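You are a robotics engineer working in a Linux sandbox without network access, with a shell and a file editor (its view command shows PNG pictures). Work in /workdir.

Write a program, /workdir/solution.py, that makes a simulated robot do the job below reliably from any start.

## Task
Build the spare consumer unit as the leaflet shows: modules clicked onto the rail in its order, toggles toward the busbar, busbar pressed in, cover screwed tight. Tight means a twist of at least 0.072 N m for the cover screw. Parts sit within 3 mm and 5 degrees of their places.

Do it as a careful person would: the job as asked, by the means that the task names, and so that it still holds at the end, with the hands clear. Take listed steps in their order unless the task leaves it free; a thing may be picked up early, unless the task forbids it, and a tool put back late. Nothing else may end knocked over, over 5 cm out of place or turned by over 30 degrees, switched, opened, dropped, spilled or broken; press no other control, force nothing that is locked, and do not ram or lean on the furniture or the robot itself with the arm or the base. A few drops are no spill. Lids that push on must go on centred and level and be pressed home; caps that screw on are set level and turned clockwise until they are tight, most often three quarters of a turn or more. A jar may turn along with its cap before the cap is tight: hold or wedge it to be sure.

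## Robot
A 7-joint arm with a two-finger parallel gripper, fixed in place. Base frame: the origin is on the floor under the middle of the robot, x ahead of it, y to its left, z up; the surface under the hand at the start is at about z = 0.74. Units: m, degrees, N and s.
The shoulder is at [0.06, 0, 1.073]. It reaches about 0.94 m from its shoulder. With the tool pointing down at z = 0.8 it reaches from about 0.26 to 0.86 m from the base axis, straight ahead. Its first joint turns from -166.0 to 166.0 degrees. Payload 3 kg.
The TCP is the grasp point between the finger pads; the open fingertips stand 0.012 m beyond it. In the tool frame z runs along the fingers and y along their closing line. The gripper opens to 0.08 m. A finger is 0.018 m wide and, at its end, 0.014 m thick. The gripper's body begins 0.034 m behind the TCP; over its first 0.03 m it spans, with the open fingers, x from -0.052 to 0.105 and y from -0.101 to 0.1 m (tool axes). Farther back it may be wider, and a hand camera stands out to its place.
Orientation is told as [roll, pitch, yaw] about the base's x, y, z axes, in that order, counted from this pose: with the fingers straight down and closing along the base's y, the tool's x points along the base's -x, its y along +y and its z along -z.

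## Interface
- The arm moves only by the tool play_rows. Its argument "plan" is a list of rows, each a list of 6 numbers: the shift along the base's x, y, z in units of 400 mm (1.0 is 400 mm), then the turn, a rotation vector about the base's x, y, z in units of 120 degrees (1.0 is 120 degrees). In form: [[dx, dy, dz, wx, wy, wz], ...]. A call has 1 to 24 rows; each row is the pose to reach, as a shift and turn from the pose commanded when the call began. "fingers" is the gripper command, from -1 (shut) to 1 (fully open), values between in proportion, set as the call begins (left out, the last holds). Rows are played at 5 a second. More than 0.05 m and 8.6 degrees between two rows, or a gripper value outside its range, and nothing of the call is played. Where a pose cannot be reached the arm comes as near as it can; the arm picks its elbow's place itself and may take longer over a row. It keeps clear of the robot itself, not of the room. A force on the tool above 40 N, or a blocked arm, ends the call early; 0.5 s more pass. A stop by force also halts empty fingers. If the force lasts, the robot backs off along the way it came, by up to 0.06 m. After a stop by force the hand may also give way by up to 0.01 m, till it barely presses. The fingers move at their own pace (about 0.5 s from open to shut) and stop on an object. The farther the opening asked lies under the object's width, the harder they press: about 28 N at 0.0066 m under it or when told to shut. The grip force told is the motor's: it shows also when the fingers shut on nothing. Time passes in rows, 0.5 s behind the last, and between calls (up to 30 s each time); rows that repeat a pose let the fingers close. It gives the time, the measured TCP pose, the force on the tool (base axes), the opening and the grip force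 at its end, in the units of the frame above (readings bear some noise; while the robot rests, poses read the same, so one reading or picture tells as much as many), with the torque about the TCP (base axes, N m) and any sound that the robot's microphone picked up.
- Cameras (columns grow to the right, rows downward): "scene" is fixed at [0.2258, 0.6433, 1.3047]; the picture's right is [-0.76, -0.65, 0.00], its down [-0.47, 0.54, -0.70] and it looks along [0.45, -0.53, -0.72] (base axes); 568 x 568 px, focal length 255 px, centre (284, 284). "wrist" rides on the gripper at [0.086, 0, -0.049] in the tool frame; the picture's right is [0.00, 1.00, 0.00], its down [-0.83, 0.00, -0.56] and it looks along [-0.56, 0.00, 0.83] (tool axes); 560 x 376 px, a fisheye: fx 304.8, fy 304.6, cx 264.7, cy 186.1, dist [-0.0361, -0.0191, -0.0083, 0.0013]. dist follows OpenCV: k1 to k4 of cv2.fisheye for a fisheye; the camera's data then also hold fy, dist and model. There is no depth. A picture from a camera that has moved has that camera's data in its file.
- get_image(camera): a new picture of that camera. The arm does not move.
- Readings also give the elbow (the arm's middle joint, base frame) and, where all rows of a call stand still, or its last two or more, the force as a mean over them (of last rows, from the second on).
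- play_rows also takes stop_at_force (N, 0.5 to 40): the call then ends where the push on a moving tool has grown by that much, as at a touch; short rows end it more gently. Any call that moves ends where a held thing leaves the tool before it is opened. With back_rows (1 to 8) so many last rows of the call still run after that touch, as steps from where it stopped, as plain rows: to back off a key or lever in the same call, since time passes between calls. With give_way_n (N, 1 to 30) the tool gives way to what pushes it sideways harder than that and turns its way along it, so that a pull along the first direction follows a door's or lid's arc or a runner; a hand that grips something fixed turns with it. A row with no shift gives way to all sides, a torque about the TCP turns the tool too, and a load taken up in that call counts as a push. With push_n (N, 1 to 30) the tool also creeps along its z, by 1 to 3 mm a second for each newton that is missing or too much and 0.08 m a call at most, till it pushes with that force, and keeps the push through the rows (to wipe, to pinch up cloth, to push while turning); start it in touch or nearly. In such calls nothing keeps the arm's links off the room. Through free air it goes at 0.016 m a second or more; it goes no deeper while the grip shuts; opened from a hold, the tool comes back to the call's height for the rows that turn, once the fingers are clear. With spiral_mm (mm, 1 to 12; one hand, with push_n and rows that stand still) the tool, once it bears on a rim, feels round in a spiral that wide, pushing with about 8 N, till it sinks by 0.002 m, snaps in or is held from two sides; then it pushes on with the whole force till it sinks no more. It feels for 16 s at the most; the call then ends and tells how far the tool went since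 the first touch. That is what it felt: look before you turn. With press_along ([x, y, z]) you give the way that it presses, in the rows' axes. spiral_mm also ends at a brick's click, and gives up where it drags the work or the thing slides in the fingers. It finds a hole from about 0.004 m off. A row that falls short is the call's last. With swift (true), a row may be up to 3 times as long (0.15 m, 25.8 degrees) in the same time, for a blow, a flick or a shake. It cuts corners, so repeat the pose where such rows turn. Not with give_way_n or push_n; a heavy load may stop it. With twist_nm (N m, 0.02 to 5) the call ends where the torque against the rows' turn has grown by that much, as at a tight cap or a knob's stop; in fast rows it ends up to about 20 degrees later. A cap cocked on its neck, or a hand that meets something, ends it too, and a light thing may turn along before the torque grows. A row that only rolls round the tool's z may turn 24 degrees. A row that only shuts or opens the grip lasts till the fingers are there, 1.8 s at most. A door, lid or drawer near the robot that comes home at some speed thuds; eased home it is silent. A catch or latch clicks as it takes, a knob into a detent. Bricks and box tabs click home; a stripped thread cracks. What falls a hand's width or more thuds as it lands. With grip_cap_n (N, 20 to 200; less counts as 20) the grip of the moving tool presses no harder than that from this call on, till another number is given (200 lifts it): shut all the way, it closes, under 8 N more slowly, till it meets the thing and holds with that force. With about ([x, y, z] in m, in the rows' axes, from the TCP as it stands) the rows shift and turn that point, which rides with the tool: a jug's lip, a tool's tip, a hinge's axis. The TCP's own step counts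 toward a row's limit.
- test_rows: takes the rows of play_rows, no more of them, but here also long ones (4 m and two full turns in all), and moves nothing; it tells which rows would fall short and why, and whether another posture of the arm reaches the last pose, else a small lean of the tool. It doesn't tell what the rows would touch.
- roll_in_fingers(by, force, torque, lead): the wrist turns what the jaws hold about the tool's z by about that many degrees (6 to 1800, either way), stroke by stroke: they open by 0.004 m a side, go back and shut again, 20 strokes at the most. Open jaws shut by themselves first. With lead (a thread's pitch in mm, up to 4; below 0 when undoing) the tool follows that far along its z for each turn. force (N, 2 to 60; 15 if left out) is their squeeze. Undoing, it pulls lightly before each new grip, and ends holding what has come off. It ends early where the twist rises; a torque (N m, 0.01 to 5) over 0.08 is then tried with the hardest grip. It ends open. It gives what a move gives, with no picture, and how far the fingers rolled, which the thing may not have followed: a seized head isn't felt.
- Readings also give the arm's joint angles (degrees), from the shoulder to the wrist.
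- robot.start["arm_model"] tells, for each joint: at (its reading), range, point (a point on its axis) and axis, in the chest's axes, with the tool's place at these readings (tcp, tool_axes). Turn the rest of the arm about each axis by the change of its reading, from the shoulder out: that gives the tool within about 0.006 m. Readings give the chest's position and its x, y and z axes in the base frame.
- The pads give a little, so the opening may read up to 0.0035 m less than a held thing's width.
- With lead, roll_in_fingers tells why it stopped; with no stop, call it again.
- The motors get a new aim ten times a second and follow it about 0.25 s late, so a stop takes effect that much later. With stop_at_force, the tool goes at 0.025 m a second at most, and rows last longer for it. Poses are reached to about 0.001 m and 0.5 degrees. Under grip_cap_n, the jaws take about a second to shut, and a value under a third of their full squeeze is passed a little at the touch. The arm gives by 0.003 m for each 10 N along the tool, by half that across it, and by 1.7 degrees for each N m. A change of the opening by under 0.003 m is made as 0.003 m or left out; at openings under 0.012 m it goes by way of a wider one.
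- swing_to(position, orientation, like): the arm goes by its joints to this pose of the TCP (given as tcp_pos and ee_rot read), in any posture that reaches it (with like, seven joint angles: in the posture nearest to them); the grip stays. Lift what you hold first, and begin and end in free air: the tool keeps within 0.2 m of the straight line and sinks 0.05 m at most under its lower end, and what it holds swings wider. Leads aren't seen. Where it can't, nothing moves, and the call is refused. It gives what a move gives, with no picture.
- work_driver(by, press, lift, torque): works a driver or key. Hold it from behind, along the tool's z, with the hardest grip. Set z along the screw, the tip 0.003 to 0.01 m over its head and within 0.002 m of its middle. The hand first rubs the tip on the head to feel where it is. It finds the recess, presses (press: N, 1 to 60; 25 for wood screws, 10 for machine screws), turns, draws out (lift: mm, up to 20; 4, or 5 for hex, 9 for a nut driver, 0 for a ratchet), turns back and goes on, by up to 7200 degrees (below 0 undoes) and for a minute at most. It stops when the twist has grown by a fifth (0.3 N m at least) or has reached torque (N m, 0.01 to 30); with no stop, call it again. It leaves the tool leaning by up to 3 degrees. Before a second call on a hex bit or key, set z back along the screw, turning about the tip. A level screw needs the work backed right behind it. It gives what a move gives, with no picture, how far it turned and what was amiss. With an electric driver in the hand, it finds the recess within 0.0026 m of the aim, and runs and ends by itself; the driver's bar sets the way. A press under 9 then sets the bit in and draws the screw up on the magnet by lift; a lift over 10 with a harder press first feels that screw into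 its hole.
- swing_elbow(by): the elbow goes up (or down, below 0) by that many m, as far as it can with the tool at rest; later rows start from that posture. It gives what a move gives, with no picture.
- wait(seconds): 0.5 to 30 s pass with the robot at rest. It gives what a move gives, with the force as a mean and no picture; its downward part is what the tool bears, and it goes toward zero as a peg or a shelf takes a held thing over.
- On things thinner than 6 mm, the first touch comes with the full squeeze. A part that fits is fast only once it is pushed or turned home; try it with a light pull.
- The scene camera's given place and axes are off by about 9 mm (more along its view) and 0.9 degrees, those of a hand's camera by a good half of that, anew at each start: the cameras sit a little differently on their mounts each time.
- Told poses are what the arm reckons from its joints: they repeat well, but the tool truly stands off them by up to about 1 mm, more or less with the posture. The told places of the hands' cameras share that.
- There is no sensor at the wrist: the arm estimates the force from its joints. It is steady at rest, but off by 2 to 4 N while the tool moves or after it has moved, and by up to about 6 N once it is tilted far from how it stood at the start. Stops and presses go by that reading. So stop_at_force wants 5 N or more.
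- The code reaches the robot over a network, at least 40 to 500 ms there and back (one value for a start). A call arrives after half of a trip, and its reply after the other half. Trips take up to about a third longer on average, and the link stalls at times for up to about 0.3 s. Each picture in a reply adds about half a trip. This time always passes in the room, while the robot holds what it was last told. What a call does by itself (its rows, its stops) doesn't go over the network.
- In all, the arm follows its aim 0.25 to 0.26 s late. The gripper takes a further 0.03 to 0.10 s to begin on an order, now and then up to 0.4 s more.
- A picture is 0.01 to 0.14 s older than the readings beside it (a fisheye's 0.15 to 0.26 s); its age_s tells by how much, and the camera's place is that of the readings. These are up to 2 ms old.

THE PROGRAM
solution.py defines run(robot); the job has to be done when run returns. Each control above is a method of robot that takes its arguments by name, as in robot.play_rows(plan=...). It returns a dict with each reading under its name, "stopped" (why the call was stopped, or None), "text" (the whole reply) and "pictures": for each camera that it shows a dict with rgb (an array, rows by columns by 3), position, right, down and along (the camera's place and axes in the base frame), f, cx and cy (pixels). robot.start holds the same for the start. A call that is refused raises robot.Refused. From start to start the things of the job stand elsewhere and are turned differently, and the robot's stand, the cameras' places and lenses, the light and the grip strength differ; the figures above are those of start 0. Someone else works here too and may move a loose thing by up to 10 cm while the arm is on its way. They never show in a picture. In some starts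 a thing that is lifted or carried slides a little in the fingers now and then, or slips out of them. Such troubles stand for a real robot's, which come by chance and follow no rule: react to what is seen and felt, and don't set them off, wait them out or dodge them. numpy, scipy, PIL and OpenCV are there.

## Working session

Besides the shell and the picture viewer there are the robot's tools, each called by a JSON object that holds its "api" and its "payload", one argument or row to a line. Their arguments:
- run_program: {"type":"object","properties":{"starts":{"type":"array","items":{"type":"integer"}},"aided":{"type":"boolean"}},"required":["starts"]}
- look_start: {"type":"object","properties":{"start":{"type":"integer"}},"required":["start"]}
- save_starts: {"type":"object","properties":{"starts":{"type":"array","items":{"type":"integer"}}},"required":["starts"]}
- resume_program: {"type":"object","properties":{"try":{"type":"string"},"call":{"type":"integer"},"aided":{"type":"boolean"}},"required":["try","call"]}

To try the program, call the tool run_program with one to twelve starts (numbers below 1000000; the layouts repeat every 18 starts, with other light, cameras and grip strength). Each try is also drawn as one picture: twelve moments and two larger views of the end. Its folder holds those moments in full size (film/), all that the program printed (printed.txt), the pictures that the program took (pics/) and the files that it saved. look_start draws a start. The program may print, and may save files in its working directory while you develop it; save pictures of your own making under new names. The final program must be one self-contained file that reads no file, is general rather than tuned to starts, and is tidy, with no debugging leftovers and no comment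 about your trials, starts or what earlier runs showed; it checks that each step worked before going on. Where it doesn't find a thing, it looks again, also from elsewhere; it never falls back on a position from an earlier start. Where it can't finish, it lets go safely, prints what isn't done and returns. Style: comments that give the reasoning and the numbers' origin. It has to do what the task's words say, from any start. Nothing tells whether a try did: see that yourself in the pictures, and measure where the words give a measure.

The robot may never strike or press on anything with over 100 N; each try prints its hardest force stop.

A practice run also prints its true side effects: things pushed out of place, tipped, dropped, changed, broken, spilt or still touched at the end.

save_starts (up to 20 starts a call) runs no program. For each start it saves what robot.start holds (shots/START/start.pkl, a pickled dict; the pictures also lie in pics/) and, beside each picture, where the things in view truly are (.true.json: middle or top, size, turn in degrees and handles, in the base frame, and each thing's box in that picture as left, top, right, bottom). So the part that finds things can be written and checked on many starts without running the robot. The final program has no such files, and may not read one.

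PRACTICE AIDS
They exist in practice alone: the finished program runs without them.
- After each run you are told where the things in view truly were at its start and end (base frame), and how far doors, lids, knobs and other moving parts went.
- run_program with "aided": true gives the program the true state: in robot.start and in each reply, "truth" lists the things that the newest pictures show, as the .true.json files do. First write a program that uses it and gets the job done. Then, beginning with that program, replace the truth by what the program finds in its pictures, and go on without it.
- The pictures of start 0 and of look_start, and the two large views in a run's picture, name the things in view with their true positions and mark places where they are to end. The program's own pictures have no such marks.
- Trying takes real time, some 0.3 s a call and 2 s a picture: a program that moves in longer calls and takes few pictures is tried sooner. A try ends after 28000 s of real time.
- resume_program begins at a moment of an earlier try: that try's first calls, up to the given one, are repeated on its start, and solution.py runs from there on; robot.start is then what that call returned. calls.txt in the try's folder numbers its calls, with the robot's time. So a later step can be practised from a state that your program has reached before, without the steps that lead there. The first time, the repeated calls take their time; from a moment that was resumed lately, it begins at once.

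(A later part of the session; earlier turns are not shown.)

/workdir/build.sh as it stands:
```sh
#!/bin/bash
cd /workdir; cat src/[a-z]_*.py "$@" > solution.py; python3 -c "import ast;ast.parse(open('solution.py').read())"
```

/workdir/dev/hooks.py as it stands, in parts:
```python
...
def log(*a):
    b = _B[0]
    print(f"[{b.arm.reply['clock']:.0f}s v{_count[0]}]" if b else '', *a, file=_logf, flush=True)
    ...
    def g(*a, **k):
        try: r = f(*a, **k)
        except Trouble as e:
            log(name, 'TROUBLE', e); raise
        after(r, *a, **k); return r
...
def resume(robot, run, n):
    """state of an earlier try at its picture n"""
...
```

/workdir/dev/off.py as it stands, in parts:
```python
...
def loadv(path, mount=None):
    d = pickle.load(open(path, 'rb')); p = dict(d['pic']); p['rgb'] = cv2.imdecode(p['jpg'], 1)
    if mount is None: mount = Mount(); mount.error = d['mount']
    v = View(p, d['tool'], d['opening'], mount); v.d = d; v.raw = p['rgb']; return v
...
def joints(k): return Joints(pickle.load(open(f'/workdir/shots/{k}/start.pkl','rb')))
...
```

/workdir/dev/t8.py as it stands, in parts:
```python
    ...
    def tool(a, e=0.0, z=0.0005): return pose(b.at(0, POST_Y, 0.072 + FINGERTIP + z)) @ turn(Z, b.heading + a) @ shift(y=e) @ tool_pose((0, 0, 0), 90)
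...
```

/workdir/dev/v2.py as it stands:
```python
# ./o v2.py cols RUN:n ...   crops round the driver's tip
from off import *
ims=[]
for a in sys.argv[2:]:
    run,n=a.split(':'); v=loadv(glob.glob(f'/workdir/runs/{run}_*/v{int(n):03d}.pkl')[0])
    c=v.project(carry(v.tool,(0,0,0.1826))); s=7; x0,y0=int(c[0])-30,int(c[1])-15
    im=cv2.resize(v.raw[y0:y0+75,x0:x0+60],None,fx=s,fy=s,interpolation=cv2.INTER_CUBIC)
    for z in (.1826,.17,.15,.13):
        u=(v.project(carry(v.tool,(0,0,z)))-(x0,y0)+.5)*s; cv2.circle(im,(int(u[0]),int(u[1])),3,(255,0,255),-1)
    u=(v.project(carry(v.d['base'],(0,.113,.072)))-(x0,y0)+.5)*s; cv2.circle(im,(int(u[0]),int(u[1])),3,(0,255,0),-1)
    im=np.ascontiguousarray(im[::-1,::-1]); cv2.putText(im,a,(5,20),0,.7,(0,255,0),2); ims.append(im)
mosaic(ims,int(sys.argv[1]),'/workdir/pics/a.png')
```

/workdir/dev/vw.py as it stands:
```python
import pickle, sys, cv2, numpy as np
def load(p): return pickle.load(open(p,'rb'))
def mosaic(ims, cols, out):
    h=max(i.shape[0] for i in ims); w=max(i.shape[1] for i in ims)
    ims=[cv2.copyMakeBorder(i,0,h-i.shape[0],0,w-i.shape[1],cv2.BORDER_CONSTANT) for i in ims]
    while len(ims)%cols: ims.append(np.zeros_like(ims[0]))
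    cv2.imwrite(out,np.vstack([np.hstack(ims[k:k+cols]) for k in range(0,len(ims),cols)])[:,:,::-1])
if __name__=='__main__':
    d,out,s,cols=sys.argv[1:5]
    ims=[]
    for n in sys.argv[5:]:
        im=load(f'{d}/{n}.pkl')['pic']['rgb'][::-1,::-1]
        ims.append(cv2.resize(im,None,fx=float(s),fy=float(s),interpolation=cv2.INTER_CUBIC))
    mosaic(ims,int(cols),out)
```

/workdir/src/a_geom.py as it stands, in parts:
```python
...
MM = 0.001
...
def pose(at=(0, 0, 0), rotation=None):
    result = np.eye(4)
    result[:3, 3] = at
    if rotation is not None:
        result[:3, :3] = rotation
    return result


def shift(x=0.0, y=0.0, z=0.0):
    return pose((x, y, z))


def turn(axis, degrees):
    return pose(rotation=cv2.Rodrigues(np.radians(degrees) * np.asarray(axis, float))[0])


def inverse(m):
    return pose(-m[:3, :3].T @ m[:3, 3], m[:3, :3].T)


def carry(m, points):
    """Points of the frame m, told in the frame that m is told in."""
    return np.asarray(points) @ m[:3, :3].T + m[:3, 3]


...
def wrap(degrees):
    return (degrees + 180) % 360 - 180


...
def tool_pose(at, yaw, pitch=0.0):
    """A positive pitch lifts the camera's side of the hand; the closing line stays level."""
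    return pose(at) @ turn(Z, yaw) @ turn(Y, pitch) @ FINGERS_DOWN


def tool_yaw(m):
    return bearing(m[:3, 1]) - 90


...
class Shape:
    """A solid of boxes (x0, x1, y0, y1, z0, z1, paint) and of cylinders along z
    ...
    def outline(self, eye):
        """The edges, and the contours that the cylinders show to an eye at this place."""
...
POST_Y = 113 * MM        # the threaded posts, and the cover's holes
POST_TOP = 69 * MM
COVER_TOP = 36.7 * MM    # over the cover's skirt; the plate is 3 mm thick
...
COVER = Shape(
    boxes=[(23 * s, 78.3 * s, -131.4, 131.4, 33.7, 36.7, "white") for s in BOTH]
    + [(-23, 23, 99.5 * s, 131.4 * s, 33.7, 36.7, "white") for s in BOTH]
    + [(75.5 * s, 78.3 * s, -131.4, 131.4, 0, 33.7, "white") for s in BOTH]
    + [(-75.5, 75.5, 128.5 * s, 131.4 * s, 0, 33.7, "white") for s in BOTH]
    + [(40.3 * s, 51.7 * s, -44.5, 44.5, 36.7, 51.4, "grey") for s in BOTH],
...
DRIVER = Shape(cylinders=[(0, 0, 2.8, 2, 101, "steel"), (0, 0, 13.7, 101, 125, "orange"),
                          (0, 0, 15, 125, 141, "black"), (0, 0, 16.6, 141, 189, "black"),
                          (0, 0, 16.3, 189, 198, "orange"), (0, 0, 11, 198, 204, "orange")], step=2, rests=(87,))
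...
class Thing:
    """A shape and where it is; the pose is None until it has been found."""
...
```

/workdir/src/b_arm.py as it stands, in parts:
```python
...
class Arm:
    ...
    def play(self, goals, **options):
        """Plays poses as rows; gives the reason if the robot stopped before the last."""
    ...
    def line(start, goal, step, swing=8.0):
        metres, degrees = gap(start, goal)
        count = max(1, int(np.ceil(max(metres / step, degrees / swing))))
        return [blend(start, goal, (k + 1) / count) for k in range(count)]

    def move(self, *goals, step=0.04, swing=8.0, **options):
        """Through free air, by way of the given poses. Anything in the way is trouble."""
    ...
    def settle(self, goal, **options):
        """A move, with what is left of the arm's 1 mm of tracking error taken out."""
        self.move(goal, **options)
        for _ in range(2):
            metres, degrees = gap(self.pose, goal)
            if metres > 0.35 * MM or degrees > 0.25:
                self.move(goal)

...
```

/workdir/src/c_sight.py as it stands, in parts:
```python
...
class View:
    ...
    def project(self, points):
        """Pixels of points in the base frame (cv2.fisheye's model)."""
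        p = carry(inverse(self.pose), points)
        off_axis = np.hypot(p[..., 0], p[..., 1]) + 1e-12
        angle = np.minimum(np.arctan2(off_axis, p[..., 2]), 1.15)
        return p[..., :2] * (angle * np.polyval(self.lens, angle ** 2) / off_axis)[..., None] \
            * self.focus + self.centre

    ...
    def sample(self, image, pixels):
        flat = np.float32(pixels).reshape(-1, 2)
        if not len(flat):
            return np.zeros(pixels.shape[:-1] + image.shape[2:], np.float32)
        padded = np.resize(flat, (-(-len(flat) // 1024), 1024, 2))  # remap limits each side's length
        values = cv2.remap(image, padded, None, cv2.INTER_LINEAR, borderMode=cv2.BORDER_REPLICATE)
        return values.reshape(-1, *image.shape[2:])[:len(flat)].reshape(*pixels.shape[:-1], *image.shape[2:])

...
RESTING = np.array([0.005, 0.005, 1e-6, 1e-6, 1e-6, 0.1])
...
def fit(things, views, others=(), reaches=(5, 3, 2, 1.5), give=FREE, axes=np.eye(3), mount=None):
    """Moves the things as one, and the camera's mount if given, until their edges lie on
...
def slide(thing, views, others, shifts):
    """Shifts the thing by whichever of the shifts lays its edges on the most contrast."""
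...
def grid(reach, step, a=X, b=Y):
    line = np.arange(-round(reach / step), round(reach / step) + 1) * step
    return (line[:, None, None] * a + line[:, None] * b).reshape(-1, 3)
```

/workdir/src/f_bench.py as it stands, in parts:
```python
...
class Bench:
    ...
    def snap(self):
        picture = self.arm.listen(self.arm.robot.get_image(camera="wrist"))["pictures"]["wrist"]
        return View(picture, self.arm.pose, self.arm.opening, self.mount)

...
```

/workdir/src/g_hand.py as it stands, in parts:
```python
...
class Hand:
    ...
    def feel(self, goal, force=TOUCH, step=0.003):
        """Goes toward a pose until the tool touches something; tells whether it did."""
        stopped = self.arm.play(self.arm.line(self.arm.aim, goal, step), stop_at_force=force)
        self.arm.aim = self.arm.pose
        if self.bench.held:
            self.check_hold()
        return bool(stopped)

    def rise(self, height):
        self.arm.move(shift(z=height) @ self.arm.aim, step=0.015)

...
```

{"api": "resume_program", "payload": {
  "try": "022_start9",
  "call": 161
}}

```text
start 9: the program crashed; ended at 306 s after 10 calls; force stops 0; side effects: cu driver is still touched; picture: runs/024_start9/film.png
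truly, at the start (base frame, m): front cover middle [0.634, 0.368, 0.778], turned -45.0 degrees; main switch middle [0.297, 0.783, 0.77], turned 60.0 degrees; safety switch middle [0.2, 0.808, 0.79], turned -45.0 degrees; forty amp breaker middle [0.133, 0.692, 0.79], turned -45.0 degrees; thirty-two amp breaker middle [0.299, 0.709, 0.79], turned -45.0 degrees; sixteen amp breaker middle [0.069, 0.755, 0.79], turned -45.0 degrees; sixteen amp breaker middle [0.204, 0.621, 0.79], turned -45.0 degrees; six amp breaker middle [0.168, 0.656, 0.79], turned -45.0 degrees; six amp breaker middle [0.158, 0.851, 0.79], turned -45.0 degrees; blank module middle [0.101, 0.723, 0.786], turned -45.0 degrees; busbar middle [0.304, 0.416, 0.756], turned -40.0 degrees; cover screw middle [0.335, 0.496, 0.756], turned 176.0 degrees; cross screwdriver middle [0.55, 0.274, 0.767], turned -45.0 degrees; consumer unit board middle [0.388, 0.529, 0.754], turned -45.0 degrees; consumer unit base middle [0.423, 0.564, 0.787], turned -45.0 degrees
truly, at the end (base frame, m): front cover middle [0.423, 0.563, 0.814], turned 135.0 degrees; main switch middle [0.297, 0.783, 0.77], turned 63.0 degrees; safety switch middle [0.2, 0.808, 0.79], turned -45.0 degrees; forty amp breaker middle [0.133, 0.692, 0.79], turned -45.0 degrees; thirty-two amp breaker middle [0.299, 0.709, 0.79], turned -45.0 degrees; sixteen amp breaker middle [0.204, 0.621, 0.79], turned -45.0 degrees; six amp breaker middle [0.168, 0.656, 0.79], turned -45.0 degrees; six amp breaker middle [0.158, 0.851, 0.79], turned -45.0 degrees; blank module middle [0.101, 0.723, 0.786], turned -45.0 degrees; busbar middle [0.304, 0.416, 0.756], turned -40.0 degrees; cover screw middle [0.335, 0.495, 0.755], turned -130.0 degrees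; cover screw middle [0.343, 0.644, 0.824], turned 156.0 degrees; cross screwdriver middle [0.336, 0.647, 0.933], turned 145.0 degrees; consumer unit base middle [0.423, 0.564, 0.787], turned -45.0 degrees; consumer unit board middle [0.388, 0.529, 0.754], turned -45.0 degrees; consumer unit leaflet middle [0.641, 0.649, 0.873], turned -45.0 degrees
q7 25.0 205.0 -65.0
0 75.47 73.28 [ -0.3 113.3] None -65 [-0.06, -0.21, 0.13] [1.3 0.6 8. ] 0.0316 5.1 None
Traceback (most recent call last):
  File "solution.py", line 1894, in run
    arm.move(*[at(z + 0.003, a) for a in np.arange(lo + 18, hi + 1, 18)], swing=20)
    ~~~~~~~~^^^^^^^^^^^^^^^^^^^^^^^^^^^^^^^^^^^^^^^^^^^^^^^^^^^^^^^^^^^^^^^^^^^^^^^
  File "solution.py", line 1818, in g
    try: r = f(*a, **k)
             ~^^^^^^^^^
  File "solution.py", line 440, in move
    stopped = self.play(rows + rows[-1:], **options)
  File "solution.py", line 1818, in g
    try: r = f(*a, **k)
             ~^^^^^^^^^
  File "solution.py", line 423, in play
    stopped = self._note(self.robot.play_rows(plan=self._rows(part), **options))["stopped"]
                         ~~~~~~~~~~~~~~~~~~~~^^^^^^^^^^^^^^^^^^^^^^^^^^^^^^^^^^
Refused: row 1 steps farther than a row can; nothing moved
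```

```bash
cd /workdir; export OMP_NUM_THREADS=1; ./o v2.py 3 022:4 022:5 024:1; cat runs/024_start9/log.txt; grep -o "cover screw middle[^;]*" runs/01[45]_start9/*.txt | head
```

```text
[298s v0]   feel False (0.9,113.2,258.1) y-155 p0 F [ 0.9 -0.6  2.5]
```

View /workdir/pics/a.png

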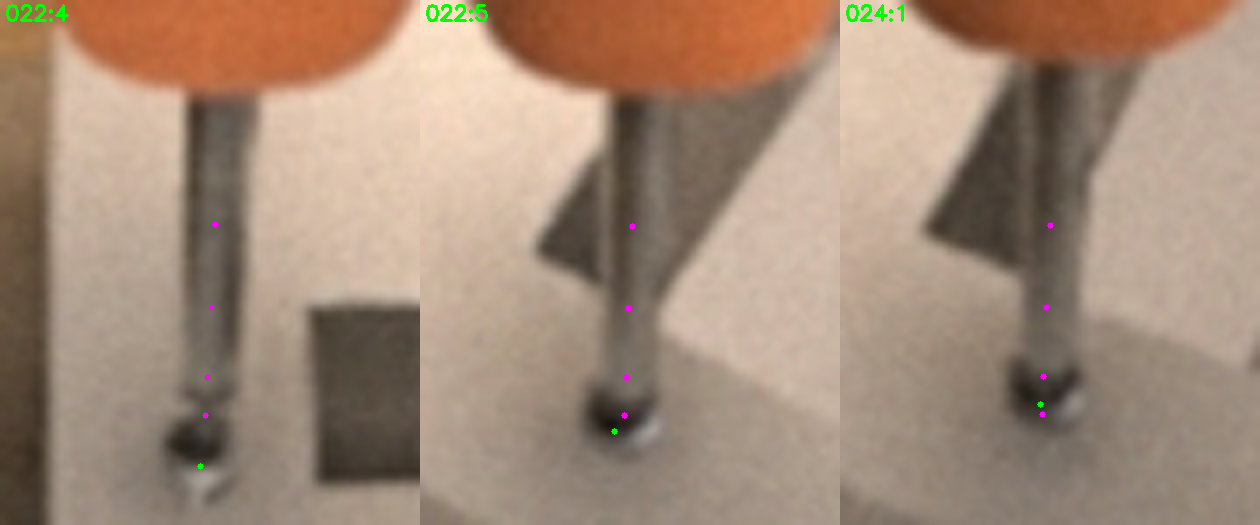

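```bash
cd /workdir; export OMP_NUM_THREADS=1; cat > dev/t10.py <<'E'


def borders(v):
    """rows (tool z, mm) where paint changes along the handle's near side"""
    zs = np.arange(-25, 90, 0.1)
    def col(r): return v.sample(v.warmth, v.project(carry(v.tool, np.c_[np.full(len(zs), r), 0 * zs + 8, zs] * MM)))
    w = col(14); g = np.gradient(np.convolve(w, np.ones(9) / 9, 'same'))
    a = (zs > -20) & (zs < 5); c = (zs > 35) & (zs < 70)
    return round(zs[a][g[a].argmin()], 1), round(zs[c][g[c].argmax()], 1)
def run(robot):
    arm, b, hand = resume(robot, '013_start9', 29)
    tip = np.array([-0.0012, 0, 0.1826])
    def at(z, yaw, x=0): return b.frame @ tool_pose((x, POST_Y, z), yaw) @ pose(-tip)
    def tipz(): return round(carry(inverse(b.frame) @ arm.pose, tip)[2] * 1e3, 2)
    for x, zs in ((-0.03, (74, 72, 71, 70, 69, 68, 67, 66, 70, 76)), (0, (82, 80, 79, 78, 77, 76, 75, 74, 73, 77, 84))):
        arm.move(shift(z=0.087 - tipz() * MM) @ arm.aim); arm.move(at(0.087, 0, x)); arm.settle(at(zs[0] * MM, 0, x))
        for z in zs:
            arm.play([at(z * MM, 0, x)] * 4)
            print(x, z, tipz(), arm.force, arm.opening, borders(b.snap()))
E
./build.sh dev/hooks.py dev/t10.py
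```

```text
(no output)
```

{"api": "resume_program", "payload": {
  "try": "022_start9",
  "call": 161
}}

```text
start 9: the program ran to its end; ended at 342 s after 50 calls; force stops 0; side effects: cu driver is still touched; picture: runs/025_start9/film.png
truly, at the start (base frame, m): front cover middle [0.634, 0.368, 0.778], turned -45.0 degrees; main switch middle [0.297, 0.783, 0.77], turned 60.0 degrees; safety switch middle [0.2, 0.808, 0.79], turned -45.0 degrees; forty amp breaker middle [0.133, 0.692, 0.79], turned -45.0 degrees; thirty-two amp breaker middle [0.299, 0.709, 0.79], turned -45.0 degrees; sixteen amp breaker middle [0.069, 0.755, 0.79], turned -45.0 degrees; sixteen amp breaker middle [0.204, 0.621, 0.79], turned -45.0 degrees; six amp breaker middle [0.168, 0.656, 0.79], turned -45.0 degrees; six amp breaker middle [0.158, 0.851, 0.79], turned -45.0 degrees; blank module middle [0.101, 0.723, 0.786], turned -45.0 degrees; busbar middle [0.304, 0.416, 0.756], turned -40.0 degrees; cover screw middle [0.335, 0.496, 0.756], turned 176.0 degrees; cross screwdriver middle [0.55, 0.274, 0.767], turned -45.0 degrees; consumer unit board middle [0.388, 0.529, 0.754], turned -45.0 degrees; consumer unit base middle [0.423, 0.564, 0.787], turned -45.0 degrees
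truly, at the end (base frame, m): front cover middle [0.423, 0.563, 0.814], turned 135.0 degrees; main switch middle [0.297, 0.783, 0.77], turned 64.0 degrees; safety switch middle [0.2, 0.808, 0.79], turned -45.0 degrees; forty amp breaker middle [0.133, 0.692, 0.79], turned -45.0 degrees; thirty-two amp breaker middle [0.299, 0.709, 0.79], turned -45.0 degrees; sixteen amp breaker middle [0.069, 0.755, 0.79], turned -45.0 degrees; sixteen amp breaker middle [0.204, 0.621, 0.79], turned -45.0 degrees; six amp breaker middle [0.168, 0.656, 0.79], turned -45.0 degrees; six amp breaker middle [0.158, 0.851, 0.79], turned -45.0 degrees; blank module middle [0.101, 0.723, 0.786], turned -45.0 degrees; busbar middle [0.304, 0.416, 0.756], turned -40.0 degrees; cover screw middle [0.335, 0.495, 0.755], turned -130.0 degrees; cover screw middle [0.343, 0.644, 0.824], turned 45.0 degrees; cross screwdriver middle [0.338, 0.637, 0.942], turned -122.0 degrees; consumer unit base middle [0.423, 0.564, 0.787], turned -45.0 degrees; consumer unit board middle [0.388, 0.529, 0.754], turned -45.0 degrees
-0.03 74 73.77 [-0.59  0.97  1.81] 0.0316 (np.float64(-4.8), np.float64(50.8))
-0.03 72 71.97 [-0.07  1.22  1.67] 0.0316 (np.float64(-5.3), np.float64(50.2))
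-0.03 71 70.77 [-0.43  0.85  0.6 ] 0.0316 (np.float64(-5.0), np.float64(50.3))
-0.03 70 70.07 [-0.45  0.87  0.62] 0.0316 (np.float64(-5.1), np.float64(50.9))
-0.03 69 69.07 [-0.26  0.83  1.9 ] 0.0316 (np.float64(-4.7), np.float64(51.1))
-0.03 68 68.27 [-0.53  0.63  2.39] 0.0316 (np.float64(-5.0), np.float64(50.1))
-0.03 67 68.27 [-0.6  0.5  4.9] 0.0316 (np.float64(-5.0), np.float64(50.5))
-0.03 66 68.27 [-0.65  0.41  6.89] 0.0316 (np.float64(-4.9), np.float64(50.5))
-0.03 70 69.87 [0.1  1.14 0.99] 0.0316 (np.float64(-5.4), np.float64(50.1))
-0.03 76 76.38 [-1.4   1.83 -0.27] 0.0316 (np.float64(-4.8), np.float64(50.7))
0 82 81.78 [0.29 0.54 0.6 ] 0.0316 (np.float64(-5.0), np.float64(50.4))
0 80 79.38 [1.17 1.09 0.19] 0.0316 (np.float64(-4.9), np.float64(50.7))
0 79 78.98 [1.28 1.18 0.27] 0.0316 (np.float64(-5.0), np.float64(50.8))
0 78 77.78 [1.25 1.78 0.92] 0.0316 (np.float64(-4.7), np.float64(51.1))
0 77 76.48 [0.14 1.07 0.02] 0.0316 (np.float64(-5.1), np.float64(50.1))
0 76 75.68 [ 0.15  1.06 -0.01] 0.0316 (np.float64(-4.9), np.float64(51.2))
0 75 74.78 [-0.64  2.08  1.19] 0.0316 (np.float64(-5.0), np.float64(50.6))
0 74 73.98 [0.03 1.89 1.34] 0.0316 (np.float64(-4.9), np.float64(50.1))
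0 73 73.98 [-0.1   2.08  3.57] 0.0316 (np.float64(-4.9), np.float64(50.1))
0 77 76.68 [0.96 1.37 0.14] 0.0316 (np.float64(-4.6), np.float64(51.1))
0 84 83.58 [-1.02  0.6  -0.35] 0.0316 (np.float64(-5.0), np.float64(49.9))
```

```bash
cd /workdir; export OMP_NUM_THREADS=1; cat > dev/t10.py <<'E'


def run(robot):
    arm, b, hand = resume(robot, '013_start9', 29)
    tip = np.array([0, 0, 0.1789])
    def at(z, yaw): return b.frame @ tool_pose((0, POST_Y, z), yaw) @ pose(-tip)
    def tipz(): return round(carry(inverse(b.frame) @ arm.pose, tip)[2] * 1e3, 2)
    def tipxy(): return (carry(inverse(b.frame) @ arm.pose, tip)[:2] * 1e3).round(1)
    mid = arm.reply['joint angles'][6] - arm.joints.limits[6].mean()
    hi, lo = mid + 135, mid - 135
    z = 0.0777
    arm.move(*[at(z + 0.008, a) for a in np.linspace(0, hi, 8)], swing=8)
    for k in range(11):
        t0 = arm.reply['clock']
        arm.settle(at(z + 0.005, hi))
        arm.play(arm.line(arm.aim, at(z - 0.003, hi), 0.002) + [at(z - 0.003, hi)]); z0 = tipz(); f0 = arm.force
        s = arm.play([at(z - 0.003 - (hi - a) / 360 * 0.0008, a) for a in np.arange(hi - 7.5, lo - 1, -7.5)], twist_nm=0.2)
        arm.aim = arm.pose
        print(k, z0, f0, tipz(), tipxy(), s, round(wrap(tool_yaw(arm.pose) - b.heading)), arm.reply['ft_torque'], arm.force, arm.opening, round(arm.reply['clock'] - t0, 1), arm.reply.get('heard'))
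        if k % 3 == 0: b.snap()
        if s: break
        z = tipz() * MM
        arm.move(at(z + 0.005, lo), step=0.003)
        arm.play([arm.aim @ turn(Z, -a) for a in np.arange(18, 271, 18)]); 
    b.snap()
E
./build.sh dev/hooks.py dev/t10.py
```

```text
(no output)
```

{"api": "resume_program", "payload": {
  "try": "022_start9",
  "call": 161
}}

```text
start 9: the program ran to its end; ended at 306 s after 9 calls; force stops 0; side effects: cu driver is still touched; picture: runs/026_start9/film.png
truly, at the start (base frame, m): front cover middle [0.634, 0.368, 0.778], turned -45.0 degrees; main switch middle [0.297, 0.783, 0.77], turned 60.0 degrees; safety switch middle [0.2, 0.808, 0.79], turned -45.0 degrees; forty amp breaker middle [0.133, 0.692, 0.79], turned -45.0 degrees; thirty-two amp breaker middle [0.299, 0.709, 0.79], turned -45.0 degrees; sixteen amp breaker middle [0.069, 0.755, 0.79], turned -45.0 degrees; sixteen amp breaker middle [0.204, 0.621, 0.79], turned -45.0 degrees; six amp breaker middle [0.168, 0.656, 0.79], turned -45.0 degrees; six amp breaker middle [0.158, 0.851, 0.79], turned -45.0 degrees; blank module middle [0.101, 0.723, 0.786], turned -45.0 degrees; busbar middle [0.304, 0.416, 0.756], turned -40.0 degrees; cover screw middle [0.335, 0.496, 0.756], turned 176.0 degrees; cross screwdriver middle [0.55, 0.274, 0.767], turned -45.0 degrees; consumer unit board middle [0.388, 0.529, 0.754], turned -45.0 degrees; consumer unit base middle [0.423, 0.564, 0.787], turned -45.0 degrees
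truly, at the end (base frame, m): front cover middle [0.423, 0.563, 0.814], turned 135.0 degrees; main switch middle [0.297, 0.783, 0.77], turned 63.0 degrees; safety switch middle [0.2, 0.808, 0.79], turned -45.0 degrees; forty amp breaker middle [0.133, 0.692, 0.79], turned -45.0 degrees; thirty-two amp breaker middle [0.299, 0.709, 0.79], turned -45.0 degrees; sixteen amp breaker middle [0.069, 0.755, 0.79], turned -45.0 degrees; sixteen amp breaker middle [0.204, 0.621, 0.79], turned -45.0 degrees; six amp breaker middle [0.168, 0.656, 0.79], turned -45.0 degrees; six amp breaker middle [0.158, 0.851, 0.79], turned -45.0 degrees; blank module middle [0.101, 0.723, 0.786], turned -45.0 degrees; busbar middle [0.304, 0.416, 0.756], turned -40.0 degrees; cover screw middle [0.335, 0.495, 0.755], turned -130.0 degrees; cover screw middle [0.343, 0.644, 0.824], turned -127.0 degrees; cross screwdriver middle [0.339, 0.638, 0.932], turned -140.0 degrees; consumer unit base middle [0.423, 0.564, 0.787], turned -45.0 degrees; consumer unit board middle [0.388, 0.529, 0.754], turned -45.0 degrees
0 78.68 [ 0.5 -1.4  9. ] 77.08 [ -0.2 113.6] stopped in row 3: the torque grew by the amount asked; the commanded pose is now the measured one 12 [-0.3, -0.09, 0.17] [-0.8  2.5  0.5] 0.0316 12.1 None
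```

```bash
cd /workdir; export OMP_NUM_THREADS=1; sed -i 's/twist_nm=0.2)/twist_nm=0.4)/' dev/t10.py; sed -i 's/        if s: break/        if s:\n            print([arm.call("wait", seconds=0.5)["ft_torque"][2] for _ in range(8)], arm.reply["text"])\n            break/' dev/t10.py; ./build.sh dev/hooks.py dev/t10.py
```

```text
(no output)
```

{"api": "resume_program", "payload": {
  "try": "022_start9",
  "call": 161
}}

```text
start 9: the program ran to its end; ended at 484 s after 81 calls; force stops 0; side effects: cu driver is still touched; picture: runs/027_start9/film.png
truly, at the start (base frame, m): front cover middle [0.634, 0.368, 0.778], turned -45.0 degrees; main switch middle [0.297, 0.783, 0.77], turned 60.0 degrees; safety switch middle [0.2, 0.808, 0.79], turned -45.0 degrees; forty amp breaker middle [0.133, 0.692, 0.79], turned -45.0 degrees; thirty-two amp breaker middle [0.299, 0.709, 0.79], turned -45.0 degrees; sixteen amp breaker middle [0.069, 0.755, 0.79], turned -45.0 degrees; sixteen amp breaker middle [0.204, 0.621, 0.79], turned -45.0 degrees; six amp breaker middle [0.168, 0.656, 0.79], turned -45.0 degrees; six amp breaker middle [0.158, 0.851, 0.79], turned -45.0 degrees; blank module middle [0.101, 0.723, 0.786], turned -45.0 degrees; busbar middle [0.304, 0.416, 0.756], turned -40.0 degrees; cover screw middle [0.335, 0.496, 0.756], turned 176.0 degrees; cross screwdriver middle [0.55, 0.274, 0.767], turned -45.0 degrees; consumer unit board middle [0.388, 0.529, 0.754], turned -45.0 degrees; consumer unit base middle [0.423, 0.564, 0.787], turned -45.0 degrees
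truly, at the end (base frame, m): front cover middle [0.423, 0.563, 0.814], turned 135.0 degrees; main switch middle [0.297, 0.783, 0.77], turned 63.0 degrees; safety switch middle [0.2, 0.808, 0.79], turned -45.0 degrees; forty amp breaker middle [0.133, 0.692, 0.79], turned -45.0 degrees; thirty-two amp breaker middle [0.299, 0.709, 0.79], turned -45.0 degrees; sixteen amp breaker middle [0.07, 0.755, 0.79], turned -45.0 degrees; sixteen amp breaker middle [0.204, 0.621, 0.79], turned -45.0 degrees; six amp breaker middle [0.169, 0.656, 0.79], turned -45.0 degrees; six amp breaker middle [0.158, 0.851, 0.79], turned -45.0 degrees; blank module middle [0.101, 0.723, 0.786], turned -45.0 degrees; busbar middle [0.304, 0.416, 0.756], turned -40.0 degrees; cover screw middle [0.335, 0.495, 0.755], turned -130.0 degrees; cover screw middle [0.343, 0.644, 0.819], turned -14.0 degrees; cross screwdriver middle [0.34, 0.637, 0.928], turned -122.0 degrees; consumer unit base middle [0.423, 0.564, 0.787], turned -45.0 degrees; consumer unit board middle [0.388, 0.529, 0.754], turned -45.0 degrees
0 78.68 [-0.5 -1.3  8.1] 77.09 [-1.000e-01  1.146e+02] None -65 [0.21, -0.17, -0.06] [0.  2.2 5.8] 0.0316 14.8 None
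1 77.18 [0.6 0.6 5.3] 76.38 [  0.4 113.8] None -65 [0.33, -0.01, 0.09] [-0.1  1.1  5.7] 0.0316 16.1 None
2 77.68 [ 0.7 -0.5  8. ] 75.98 [ -0.2 113.4] None -65 [-0.28, -0.27, -0.03] [-2.3  0.9  8.2] 0.0316 15.7 None
3 76.18 [-1.6  1.6  6.4] 75.38 [-1.00e-01  1.13e+02] None -65 [-0.2, 0.1, 0.13] [0.3 1.1 6.8] 0.0316 15.0 None
4 75.68 [0.3 1.4 7.4] 75.08 [1.000e-01 1.129e+02] None -65 [0.0, 0.04, 0.24] [0.6 0.5 4.9] 0.0316 14.9 None
5 74.78 [-0.7  0.4  6.1] 74.28 [ -0.3 113.8] None -65 [-0.2, -0.03, -0.08] [0.9 0.6 6. ] 0.0316 16.1 None
6 74.38 [-1.1  0.1  6.2] 73.68 [-1.000e-01  1.135e+02] None -65 [0.01, 0.03, 0.1] [-0.6  0.3  6.3] 0.0316 12.5 None
7 73.78 [-2.   1.5  5.3] 73.38 [ -0.3 113.5] None -65 [-0.22, -0.11, 0.12] [0.7 1.4 4.3] 0.0316 16.3 None
8 73.28 [-0.2 -0.2  4.7] 72.98 [ -0.5 113. ] stopped in row 24: the torque grew by the amount asked; the commanded pose is now the measured one 27 [-0.09, 0.0, 0.02] [-1.   1.9  0.7] 0.0316 13.6 None
[0.03, 0.02, 0.02, 0.03, 0.04, 0.03, 0.03, 0.02] clock: 483.6
tcp_pos: [0.3431, 0.6444, 1.0056]
ee_rot: [0.0, 0.2, 72.0]
force: [-0.9, 1.8, 0.0]
mean force: [-0.88, 1.71, 0.04]
ft_torque: [-0.11, -0.02, 0.02]
gripper_width: 0.0316
finger_force: 36.4
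joint angles: [56.3, 31.7, 12.7, 83.9, -7.3, 65.4, -1.7]
elbow: [0.1749, 0.2049, 1.3001]
chest position: [0.0, 0.0001, 1.0729]
chest axes: [[1.0, 0.0, 0.0], [0.0, 1.0, 0.0], [0.0, 0.0, 1.0]]
```

```bash
cd /workdir; export OMP_NUM_THREADS=1; tail -2 runs/027_start9/calls.txt; cat > dev/t11.py <<'E'


def run(robot):
    arm, b, hand = resume(robot, '013_start9', 29)
    tip = np.array([0, 0, 0.1789])
    def tipz(): return round(carry(inverse(b.frame) @ arm.pose, tip)[2] * 1e3, 2)
    p0 = arm.pose
    for a in (0, -10, -20, -10, -6, -3, *range(0, 46, 3), 35, 25, 15):
        goal = shift(z=-0.003) @ p0 @ turn(Z, a)
        arm.play(arm.line(arm.aim, goal, 0.002, 4) + [goal] * 2)
        print(a, round(wrap(tool_yaw(p0) - tool_yaw(arm.pose)), 1), tipz(), arm.reply['ft_torque'][2], round(arm.force[2], 1), arm.opening, arm.reply.get('heard') or '')
        if arm.reply.get('heard'): break
    b.snap()
E
./build.sh dev/hooks.py dev/t11.py
```

```text
241 483.6 s wait
242 484.0 s get_image
```

{"api": "resume_program", "payload": {
  "try": "027_start9",
  "call": 242
}}

```text
start 9: the program ran to its end; ended at 525 s after 26 calls; force stops 0; side effects: cu driver is still touched; picture: runs/028_start9/film.png
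truly, at the start (base frame, m): front cover middle [0.634, 0.368, 0.778], turned -45.0 degrees; main switch middle [0.297, 0.783, 0.77], turned 60.0 degrees; safety switch middle [0.2, 0.808, 0.79], turned -45.0 degrees; forty amp breaker middle [0.133, 0.692, 0.79], turned -45.0 degrees; thirty-two amp breaker middle [0.299, 0.709, 0.79], turned -45.0 degrees; sixteen amp breaker middle [0.069, 0.755, 0.79], turned -45.0 degrees; sixteen amp breaker middle [0.204, 0.621, 0.79], turned -45.0 degrees; six amp breaker middle [0.168, 0.656, 0.79], turned -45.0 degrees; six amp breaker middle [0.158, 0.851, 0.79], turned -45.0 degrees; blank module middle [0.101, 0.723, 0.786], turned -45.0 degrees; busbar middle [0.304, 0.416, 0.756], turned -40.0 degrees; cover screw middle [0.335, 0.496, 0.756], turned 176.0 degrees; cross screwdriver middle [0.55, 0.274, 0.767], turned -45.0 degrees; consumer unit board middle [0.388, 0.529, 0.754], turned -45.0 degrees; consumer unit base middle [0.423, 0.564, 0.787], turned -45.0 degrees
truly, at the end (base frame, m): front cover middle [0.423, 0.564, 0.814], turned 135.0 degrees; main switch middle [0.297, 0.783, 0.77], turned 62.0 degrees; safety switch middle [0.2, 0.808, 0.79], turned -45.0 degrees; forty amp breaker middle [0.133, 0.692, 0.79], turned -45.0 degrees; thirty-two amp breaker middle [0.299, 0.709, 0.79], turned -45.0 degrees; sixteen amp breaker middle [0.07, 0.755, 0.79], turned -45.0 degrees; sixteen amp breaker middle [0.204, 0.621, 0.79], turned -45.0 degrees; six amp breaker middle [0.168, 0.656, 0.79], turned -45.0 degrees; six amp breaker middle [0.158, 0.851, 0.79], turned -45.0 degrees; blank module middle [0.101, 0.724, 0.786], turned -45.0 degrees; busbar middle [0.304, 0.416, 0.756], turned -40.0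 degrees; cover screw middle [0.335, 0.495, 0.755], turned -130.0 degrees; cover screw middle [0.343, 0.644, 0.822], turned -39.0 degrees; cross screwdriver middle [0.339, 0.638, 0.93], turned -141.0 degrees; consumer unit base middle [0.423, 0.564, 0.787], turned -45.0 degrees; consumer unit board middle [0.388, 0.529, 0.754], turned -45.0 degrees
0 -0.0 76.08 0.02 15.2 0.0313 
-10 -10.0 76.18 -0.03 14.9 0.0313 
-20 -19.9 76.18 0.07 14.5 0.0313 
-10 -9.9 76.18 0.05 14.6 0.0313 
-6 -6.2 76.08 0.09 14.8 0.0313 
-3 -2.9 76.08 0.06 15.9 0.0313 
0 -0.1 76.18 0.15 15.3 0.0313 
3 2.8 76.18 0.2 14.7 0.0313 
6 6.1 76.18 0.17 13.4 0.0313 
9 9.2 76.18 0.04 15.3 0.0313 
12 11.9 76.28 0.13 15.8 0.0313 
15 14.8 76.28 0.04 14.5 0.0313 
18 18.0 76.28 0.02 15.0 0.0313 
21 21.1 76.28 0.03 16.2 0.0313 
24 23.9 76.28 0.03 14.8 0.0313 
27 27.1 76.28 0.01 14.0 0.0313 
30 30.0 76.28 -0.07 14.0 0.0313 
33 33.1 76.28 -0.08 14.3 0.0313 
36 35.8 76.28 -0.08 14.7 0.0313 
39 38.9 76.28 -0.06 13.5 0.0313 
42 42.2 76.18 -0.03 14.0 0.0313 
45 44.9 76.18 -0.09 13.7 0.0313 
35 35.1 76.28 -0.03 14.7 0.0313 
25 25.4 76.08 0.12 16.1 0.0313 
15 15.3 76.18 0.1 15.5 0.0313
```

```bash
cd /workdir; export OMP_NUM_THREADS=1; cat > dev/t10.py <<'E'


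def run(robot):
    arm, b, hand = resume(robot, '013_start9', 29)
    tip = np.array([0, 0, 0.1789])
    def at(z, yaw): return b.frame @ tool_pose((0, POST_Y, z), yaw) @ pose(-tip)
    def tipz(): return round(carry(inverse(b.frame) @ arm.pose, tip)[2] * 1e3, 2)
    def yaw(): return wrap(tool_yaw(arm.pose) - b.heading)
    mid = arm.reply['joint angles'][6] - arm.joints.limits[6].mean()
    hi, lo = mid + 135, mid - 135
    z = 0.0777
    arm.move(*[at(z + 0.008, a) for a in np.linspace(0, hi, 8)], swing=8)
    for k in range(11):
        arm.settle(at(z + 0.005, hi))
        arm.play(arm.line(arm.aim, at(z - 0.003, hi), 0.002) + [at(z - 0.003, hi)]); z0 = tipz(); f0 = arm.force
        if z < 0.0739:
            out = []
            for a in np.arange(hi - 6, lo - 1, -6):
                arm.play([at(z - 0.0035, a)] * 2)
                t = arm.reply['ft_torque'][2]
                out.append(f"{hi - a:.0f}:{wrap(yaw() - a):.1f}/{tipz():.1f}/{t:.2f}/{arm.force[2]:.0f}{arm.reply.get('heard') or ''}")
                if arm.reply.get('heard') or abs(t) > 0.9: print(*out, arm.opening); b.snap(); return
            print(*out, arm.opening); b.snap()
            if k >= 9: return
        else:
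            s = arm.play([at(z - 0.003 - (hi - a) / 360 * 0.0008, a) for a in np.arange(hi - 7.5, lo - 1, -7.5)])
            print(k, z0, tipz(), s)
        arm.aim = arm.pose
        z = tipz() * MM
        arm.move(at(z + 0.005, lo), step=0.003)
        arm.play([arm.aim @ turn(Z, -a) for a in np.arange(18, 271, 18)]); 
    b.snap()
E
./build.sh dev/hooks.py dev/t10.py
```

```text
(no output)
```

{"api": "resume_program", "payload": {
  "try": "022_start9",
  "call": 161
}}

```text
start 9: the program crashed; ended at 308 s after 8 calls; force stops 0; side effects: cu driver is still touched; picture: runs/029_start9/film.png
truly, at the start (base frame, m): front cover middle [0.634, 0.368, 0.778], turned -45.0 degrees; main switch middle [0.297, 0.783, 0.77], turned 60.0 degrees; safety switch middle [0.2, 0.808, 0.79], turned -45.0 degrees; forty amp breaker middle [0.133, 0.692, 0.79], turned -45.0 degrees; thirty-two amp breaker middle [0.299, 0.709, 0.79], turned -45.0 degrees; sixteen amp breaker middle [0.069, 0.755, 0.79], turned -45.0 degrees; sixteen amp breaker middle [0.204, 0.621, 0.79], turned -45.0 degrees; six amp breaker middle [0.168, 0.656, 0.79], turned -45.0 degrees; six amp breaker middle [0.158, 0.851, 0.79], turned -45.0 degrees; blank module middle [0.101, 0.723, 0.786], turned -45.0 degrees; busbar middle [0.304, 0.416, 0.756], turned -40.0 degrees; cover screw middle [0.335, 0.496, 0.756], turned 176.0 degrees; cross screwdriver middle [0.55, 0.274, 0.767], turned -45.0 degrees; consumer unit board middle [0.388, 0.529, 0.754], turned -45.0 degrees; consumer unit base middle [0.423, 0.564, 0.787], turned -45.0 degrees
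truly, at the end (base frame, m): front cover middle [0.423, 0.563, 0.814], turned 135.0 degrees; main switch middle [0.297, 0.783, 0.77], turned 63.0 degrees; safety switch middle [0.2, 0.808, 0.79], turned -45.0 degrees; forty amp breaker middle [0.133, 0.692, 0.79], turned -45.0 degrees; thirty-two amp breaker middle [0.299, 0.709, 0.79], turned -45.0 degrees; sixteen amp breaker middle [0.204, 0.621, 0.79], turned -45.0 degrees; six amp breaker middle [0.168, 0.656, 0.79], turned -45.0 degrees; six amp breaker middle [0.158, 0.851, 0.79], turned -45.0 degrees; blank module middle [0.101, 0.723, 0.786], turned -45.0 degrees; busbar middle [0.304, 0.416, 0.756], turned -40.0 degrees; cover screw middle [0.335, 0.495, 0.755], turned -130.0 degrees; cover screw middle [0.343, 0.644, 0.824], turned 158.0 degrees; cross screwdriver middle [0.336, 0.646, 0.932], turned 140.0 degrees; consumer unit base middle [0.423, 0.564, 0.787], turned -45.0 degrees; consumer unit board middle [0.388, 0.529, 0.754], turned -45.0 degrees; consumer unit leaflet middle [0.641, 0.649, 0.873], turned -45.0 degrees
0 81.58 80.08 None
Traceback (most recent call last):
  File "solution.py", line 1899, in run
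    arm.move(at(z + 0.005, lo), step=0.003)
    ~~~~~~~~^^^^^^^^^^^^^^^^^^^^^^^^^^^^^^^
  File "solution.py", line 1818, in g
    try: r = f(*a, **k)
             ~^^^^^^^^^
  File "solution.py", line 444, in move
    raise Trouble(stopped or f"the arm fell {metres / MM:.0f} mm and {degrees:.0f} degrees short")
<run_path>.Trouble: the arm fell 5 mm and 0 degrees short
```

```bash
cd /workdir; export OMP_NUM_THREADS=1; cat > dev/d6.py <<'E'
from off import *
BIT=Shape(cylinders=[(0,0,2.7,4.5,60,'steel')],step=0.7)
ims=[]
for a in ['022:2','022:3','022:4','025:1','025:6','025:10','025:11','025:21','023:1','022:1']:
    run,n=a.split(':'); v=loadv(glob.glob(f'/workdir/runs/{run}_*/v{int(n):03d}.pkl')[0]); B=v.d['base']
    drv=Thing('d',DRIVER,v.tool@shift(z=.1789)@turn(X,180))
    bit=Thing('bit',BIT,drv.pose); T=v.tool[:3,:3]
    handle=Thing('h',Shape(cylinders=[(0,0,14,98,130,'x'),(0,0,17,130,204,'x')],step=9),drv.pose)
    slide(bit,[v],[handle],grid(.006,.0005,T[:,0],T[:,1]))
    s=fit([bit],[v],[handle],(2,1.5,1.5),np.array([.003,.003,1e-6,.01,1e-6,1e-6]),T)
    cover=Thing('c',COVER,B@shift(z=POST_TOP-.0337))
    s2=fit([cover],[v],[drv],(4,3,2,1.5,1.5),RESTING)
    print(a,round(s,2),((inverse(v.tool)@bit.pose)[:3,3]*1e3).round(2),round(s2,2),(carry(inverse(B)@cover.pose,(0,POST_Y,COVER_TOP))*1e3).round(2))
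    c=v.project(carry(v.tool,(0,0,0.1826))); s=6; x0,y0=int(c[0])-20,int(c[1])-20
    im=cv2.resize(v.raw[y0:y0+70,x0:x0+40],None,fx=s,fy=s,interpolation=cv2.INTER_CUBIC)
    for t,o in ((bit,[handle]),(cover,[drv])):
      for u in (v.outline(t,o)[1]-(x0,y0)+.5)*s: cv2.circle(im,(int(u[0]),int(u[1])),1,(255,0,255),-1)
    ims.append(np.ascontiguousarray(im[::-1,::-1]))
mosaic(ims,5,'/workdir/pics/a.png')
E
./o d6.py
```

```text
022:2 0.71 [ -0.4   -0.45 178.9 ] 0.81 [ -1.27 112.29  72.  ]
022:3 0.7 [  0.7   -0.92 178.9 ] 0.82 [ -0.99 112.34  72.  ]
022:4 0.85 [  1.22  -0.47 178.9 ] 0.78 [ -1.46 112.62  72.  ]
025:1 0.64 [ -0.92  -1.1  178.9 ] 0.83 [ -1.14 112.48  72.  ]
025:6 0.62 [ -1.03  -0.99 178.9 ] 0.78 [ -0.54 112.42  72.  ]
025:10 0.62 [ -0.78  -0.78 178.9 ] 0.8 [ -0.93 112.49  72.  ]
025:11 0.82 [  3.05  -0.73 178.9 ] 0.82 [ -1.35 112.42  72.  ]
025:21 0.82 [  1.62  -1.29 178.9 ] 0.77 [ -1.32 112.13  72.  ]
023:1 0.9 [ -2.12   1.75 178.89] 0.93 [ -0.86 112.42  72.  ]
022:1 0.91 [ -1.58  -0.88 178.9 ] 0.79 [ -1.16 112.31  72.  ]
```

View /workdir/pics/a.png

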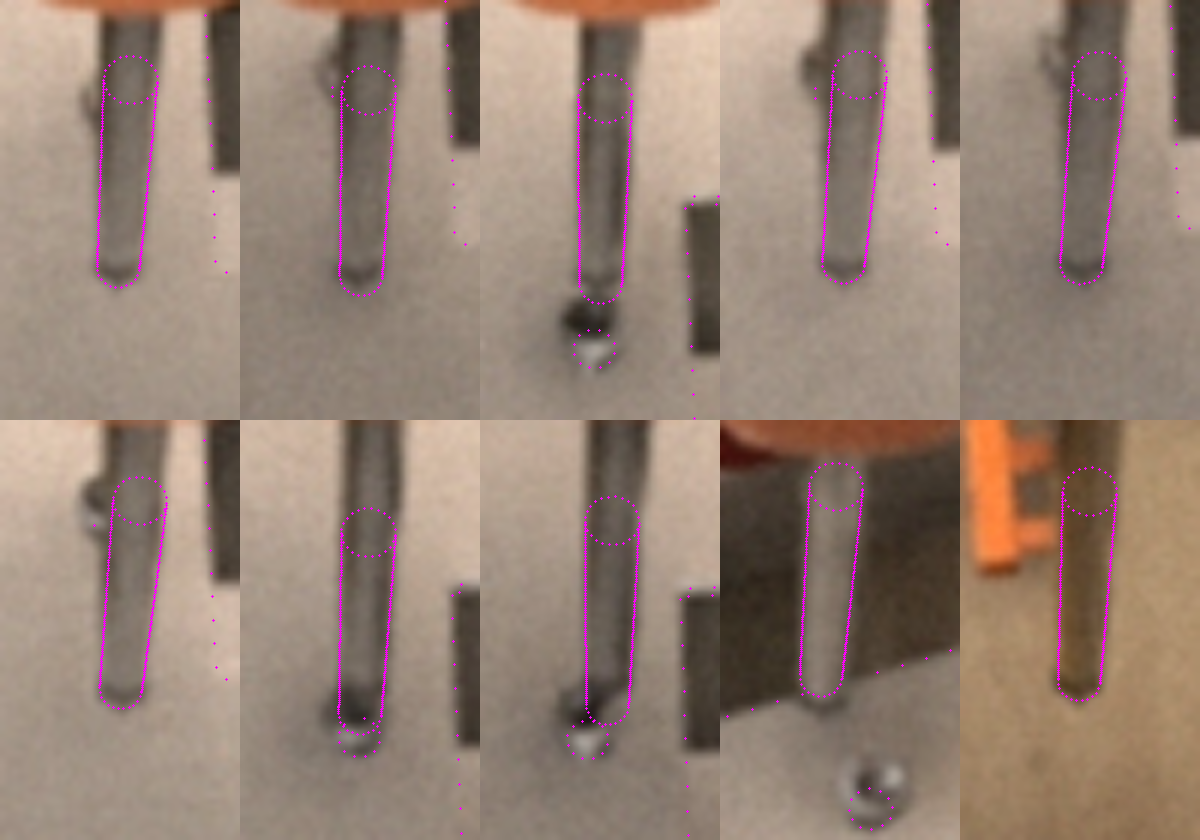

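```bash
cd /workdir; export OMP_NUM_THREADS=1; cat > dev/d6.py <<'E'
from off import *
def find_tip(view, guess):
    angles = np.radians(np.r_[np.arange(-90, 91, 15), [-90, 90] * 4])
    outward = np.stack([np.cos(angles), np.sin(angles), 0 * angles], 1) * MM
    back = np.r_[[4.5] * 13, np.repeat((8, 12, 16, 20), 2)][:, None] * MM * Z
    spots = guess + grid(0.012, 0.0003)
    inside, outside = (np.log(view.sample(view.rgb, view.project(carry(view.tool, spots[:, None] - back + r * outward))).mean(-1) + 4)
                       for r in (1.8, 3.8))
    merit = (outside - inside).mean(1)
    return merit.max(), spots[merit.argmax()]
ims=[]
for a in ['022:2','022:3','025:1','025:2','025:4','025:6','025:10','025:9','023:1','022:1']:
    run,n=a.split(':'); v=loadv(glob.glob(f'/workdir/runs/{run}_*/v{int(n):03d}.pkl')[0]); B=v.d['base']
    m,t=find_tip(v,np.array([0,0,.1789])); print(a,round(m,2),(t*1e3).round(2))
E
./o d6.py
```

```text
022:2 0.29 [ -0.6  -0.6 178.9]
022:3 0.23 [ -0.3  -0.6 178.9]
025:1 0.26 [ -0.9  -1.2 178.9]
025:2 0.24 [ -1.5  -1.2 178.9]
025:4 0.24 [ -0.9  -0.9 178.9]
025:6 0.23 [ -1.2  -1.2 178.9]
025:10 0.27 [ -0.9  -1.2 178.9]
025:9 0.23 [ -1.2  -0.9 178.9]
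023:1 0.34 [ -1.5   7.5 178.9]
022:1 0.45 [ -1.8  -0.6 178.9]
```

```bash
cd /workdir; export OMP_NUM_THREADS=1; cat > dev/t10.py <<'E'


def find_tip(view, guess):
    angles = np.radians(np.r_[np.arange(-90, 91, 15), [-90, 90] * 4])
    outward = np.stack([np.cos(angles), np.sin(angles), 0 * angles], 1) * MM
    back = np.r_[[4.5] * 13, np.repeat((8, 12, 16, 20), 2)][:, None] * MM * Z
    spots = guess + grid(0.012, 0.0003)
    inside, outside = (np.log(view.sample(view.rgb, view.project(carry(view.tool, spots[:, None] - back + r * outward))).mean(-1) + 4)
                       for r in (1.8, 3.8))
    merit = (outside - inside).mean(1)
    return merit.max(), spots[merit.argmax()]
def run(robot):
    arm, b, hand = resume(robot, '013_start9', 29)
    tip = np.array([0, 0, 0.1789]); hole = np.array([0, POST_Y])
    def at(z, yaw, xy=None): return b.frame @ tool_pose((*(hole if xy is None else xy), z), yaw) @ pose(-tip)
    def tipz(): return round(carry(inverse(b.frame) @ arm.pose, tip)[2] * 1e3, 2)
    def yaw(): return wrap(tool_yaw(arm.pose) - b.heading)
    mid = arm.reply['joint angles'][6] - arm.joints.limits[6].mean()
    hi, lo = mid + 135, mid - 135
    z = 0.0777
    arm.move(at(0.095, 0), *[at(0.095, a, (-.042, .105)) for a in np.linspace(0, hi, 8)], at(0.08, hi, (-.042, .105)))
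    v = b.snap(); m, tip = find_tip(v, tip)
    cover = Thing('c', COVER, b.frame @ b.cover.place)
    print(fit([cover], [v], [Thing('d', DRIVER, v.tool @ pose(tip) @ turn(X, 180))], (4, 3, 2, 1.5, 1.5), RESTING), m, tip)
    hole = carry(inverse(b.frame) @ cover.pose, (0, POST_Y, 0))[:2]; print(hole)
    hand.rise(0.012); arm.move(at(0.09, hi))
    for k in range(11):
        arm.move(at(z + 0.005, hi))
        miss = carry(at(z + 0.005, hi), tip) - carry(arm.pose, tip)
        goal = pose(miss - 0.011 * Z) @ arm.pose
        hand.feel(goal, 6, 0.002); z00 = tipz()
        start = shift(z=-0.0025) @ arm.aim
        arm.play([start] * 3); z0 = tipz(); f0 = arm.force[2]
        def rolled(a): return start @ pose(tip) @ turn(Z, a) @ pose(-tip) @ shift(z=a / 360 * 0.0008)
        if z < 0.0739:
            out = []
            for a in np.arange(6, 271, 6):
                arm.play([rolled(a)] * 2)
                t = arm.reply['ft_torque'][2]
                out.append(f"{a:.0f}:{wrap(tool_yaw(arm.pose) - tool_yaw(arm.aim)):.1f}/{tipz():.1f}/{t:.2f}/{arm.force[2]:.0f}{arm.reply.get('heard') or ''}")
                if arm.reply.get('heard') or abs(t) > 0.9: print(*out, arm.opening); b.snap(); return
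            print(*out, arm.opening); b.snap()
            if k >= 9: return
        else:
            s = arm.play([rolled(a) for a in np.arange(1, 25) * 11.25])
            print(k, miss.round(4), z00, z0, f0, tipz(), s)
        z = tipz() * MM
        arm.move(shift(z=0.008) @ arm.aim, step=0.003)
        arm.play([arm.aim @ turn(Z, -a) for a in np.arange(18, 271, 18)]); 
    b.snap()
E
./build.sh dev/hooks.py dev/t10.py
```

```text
(no output)
```

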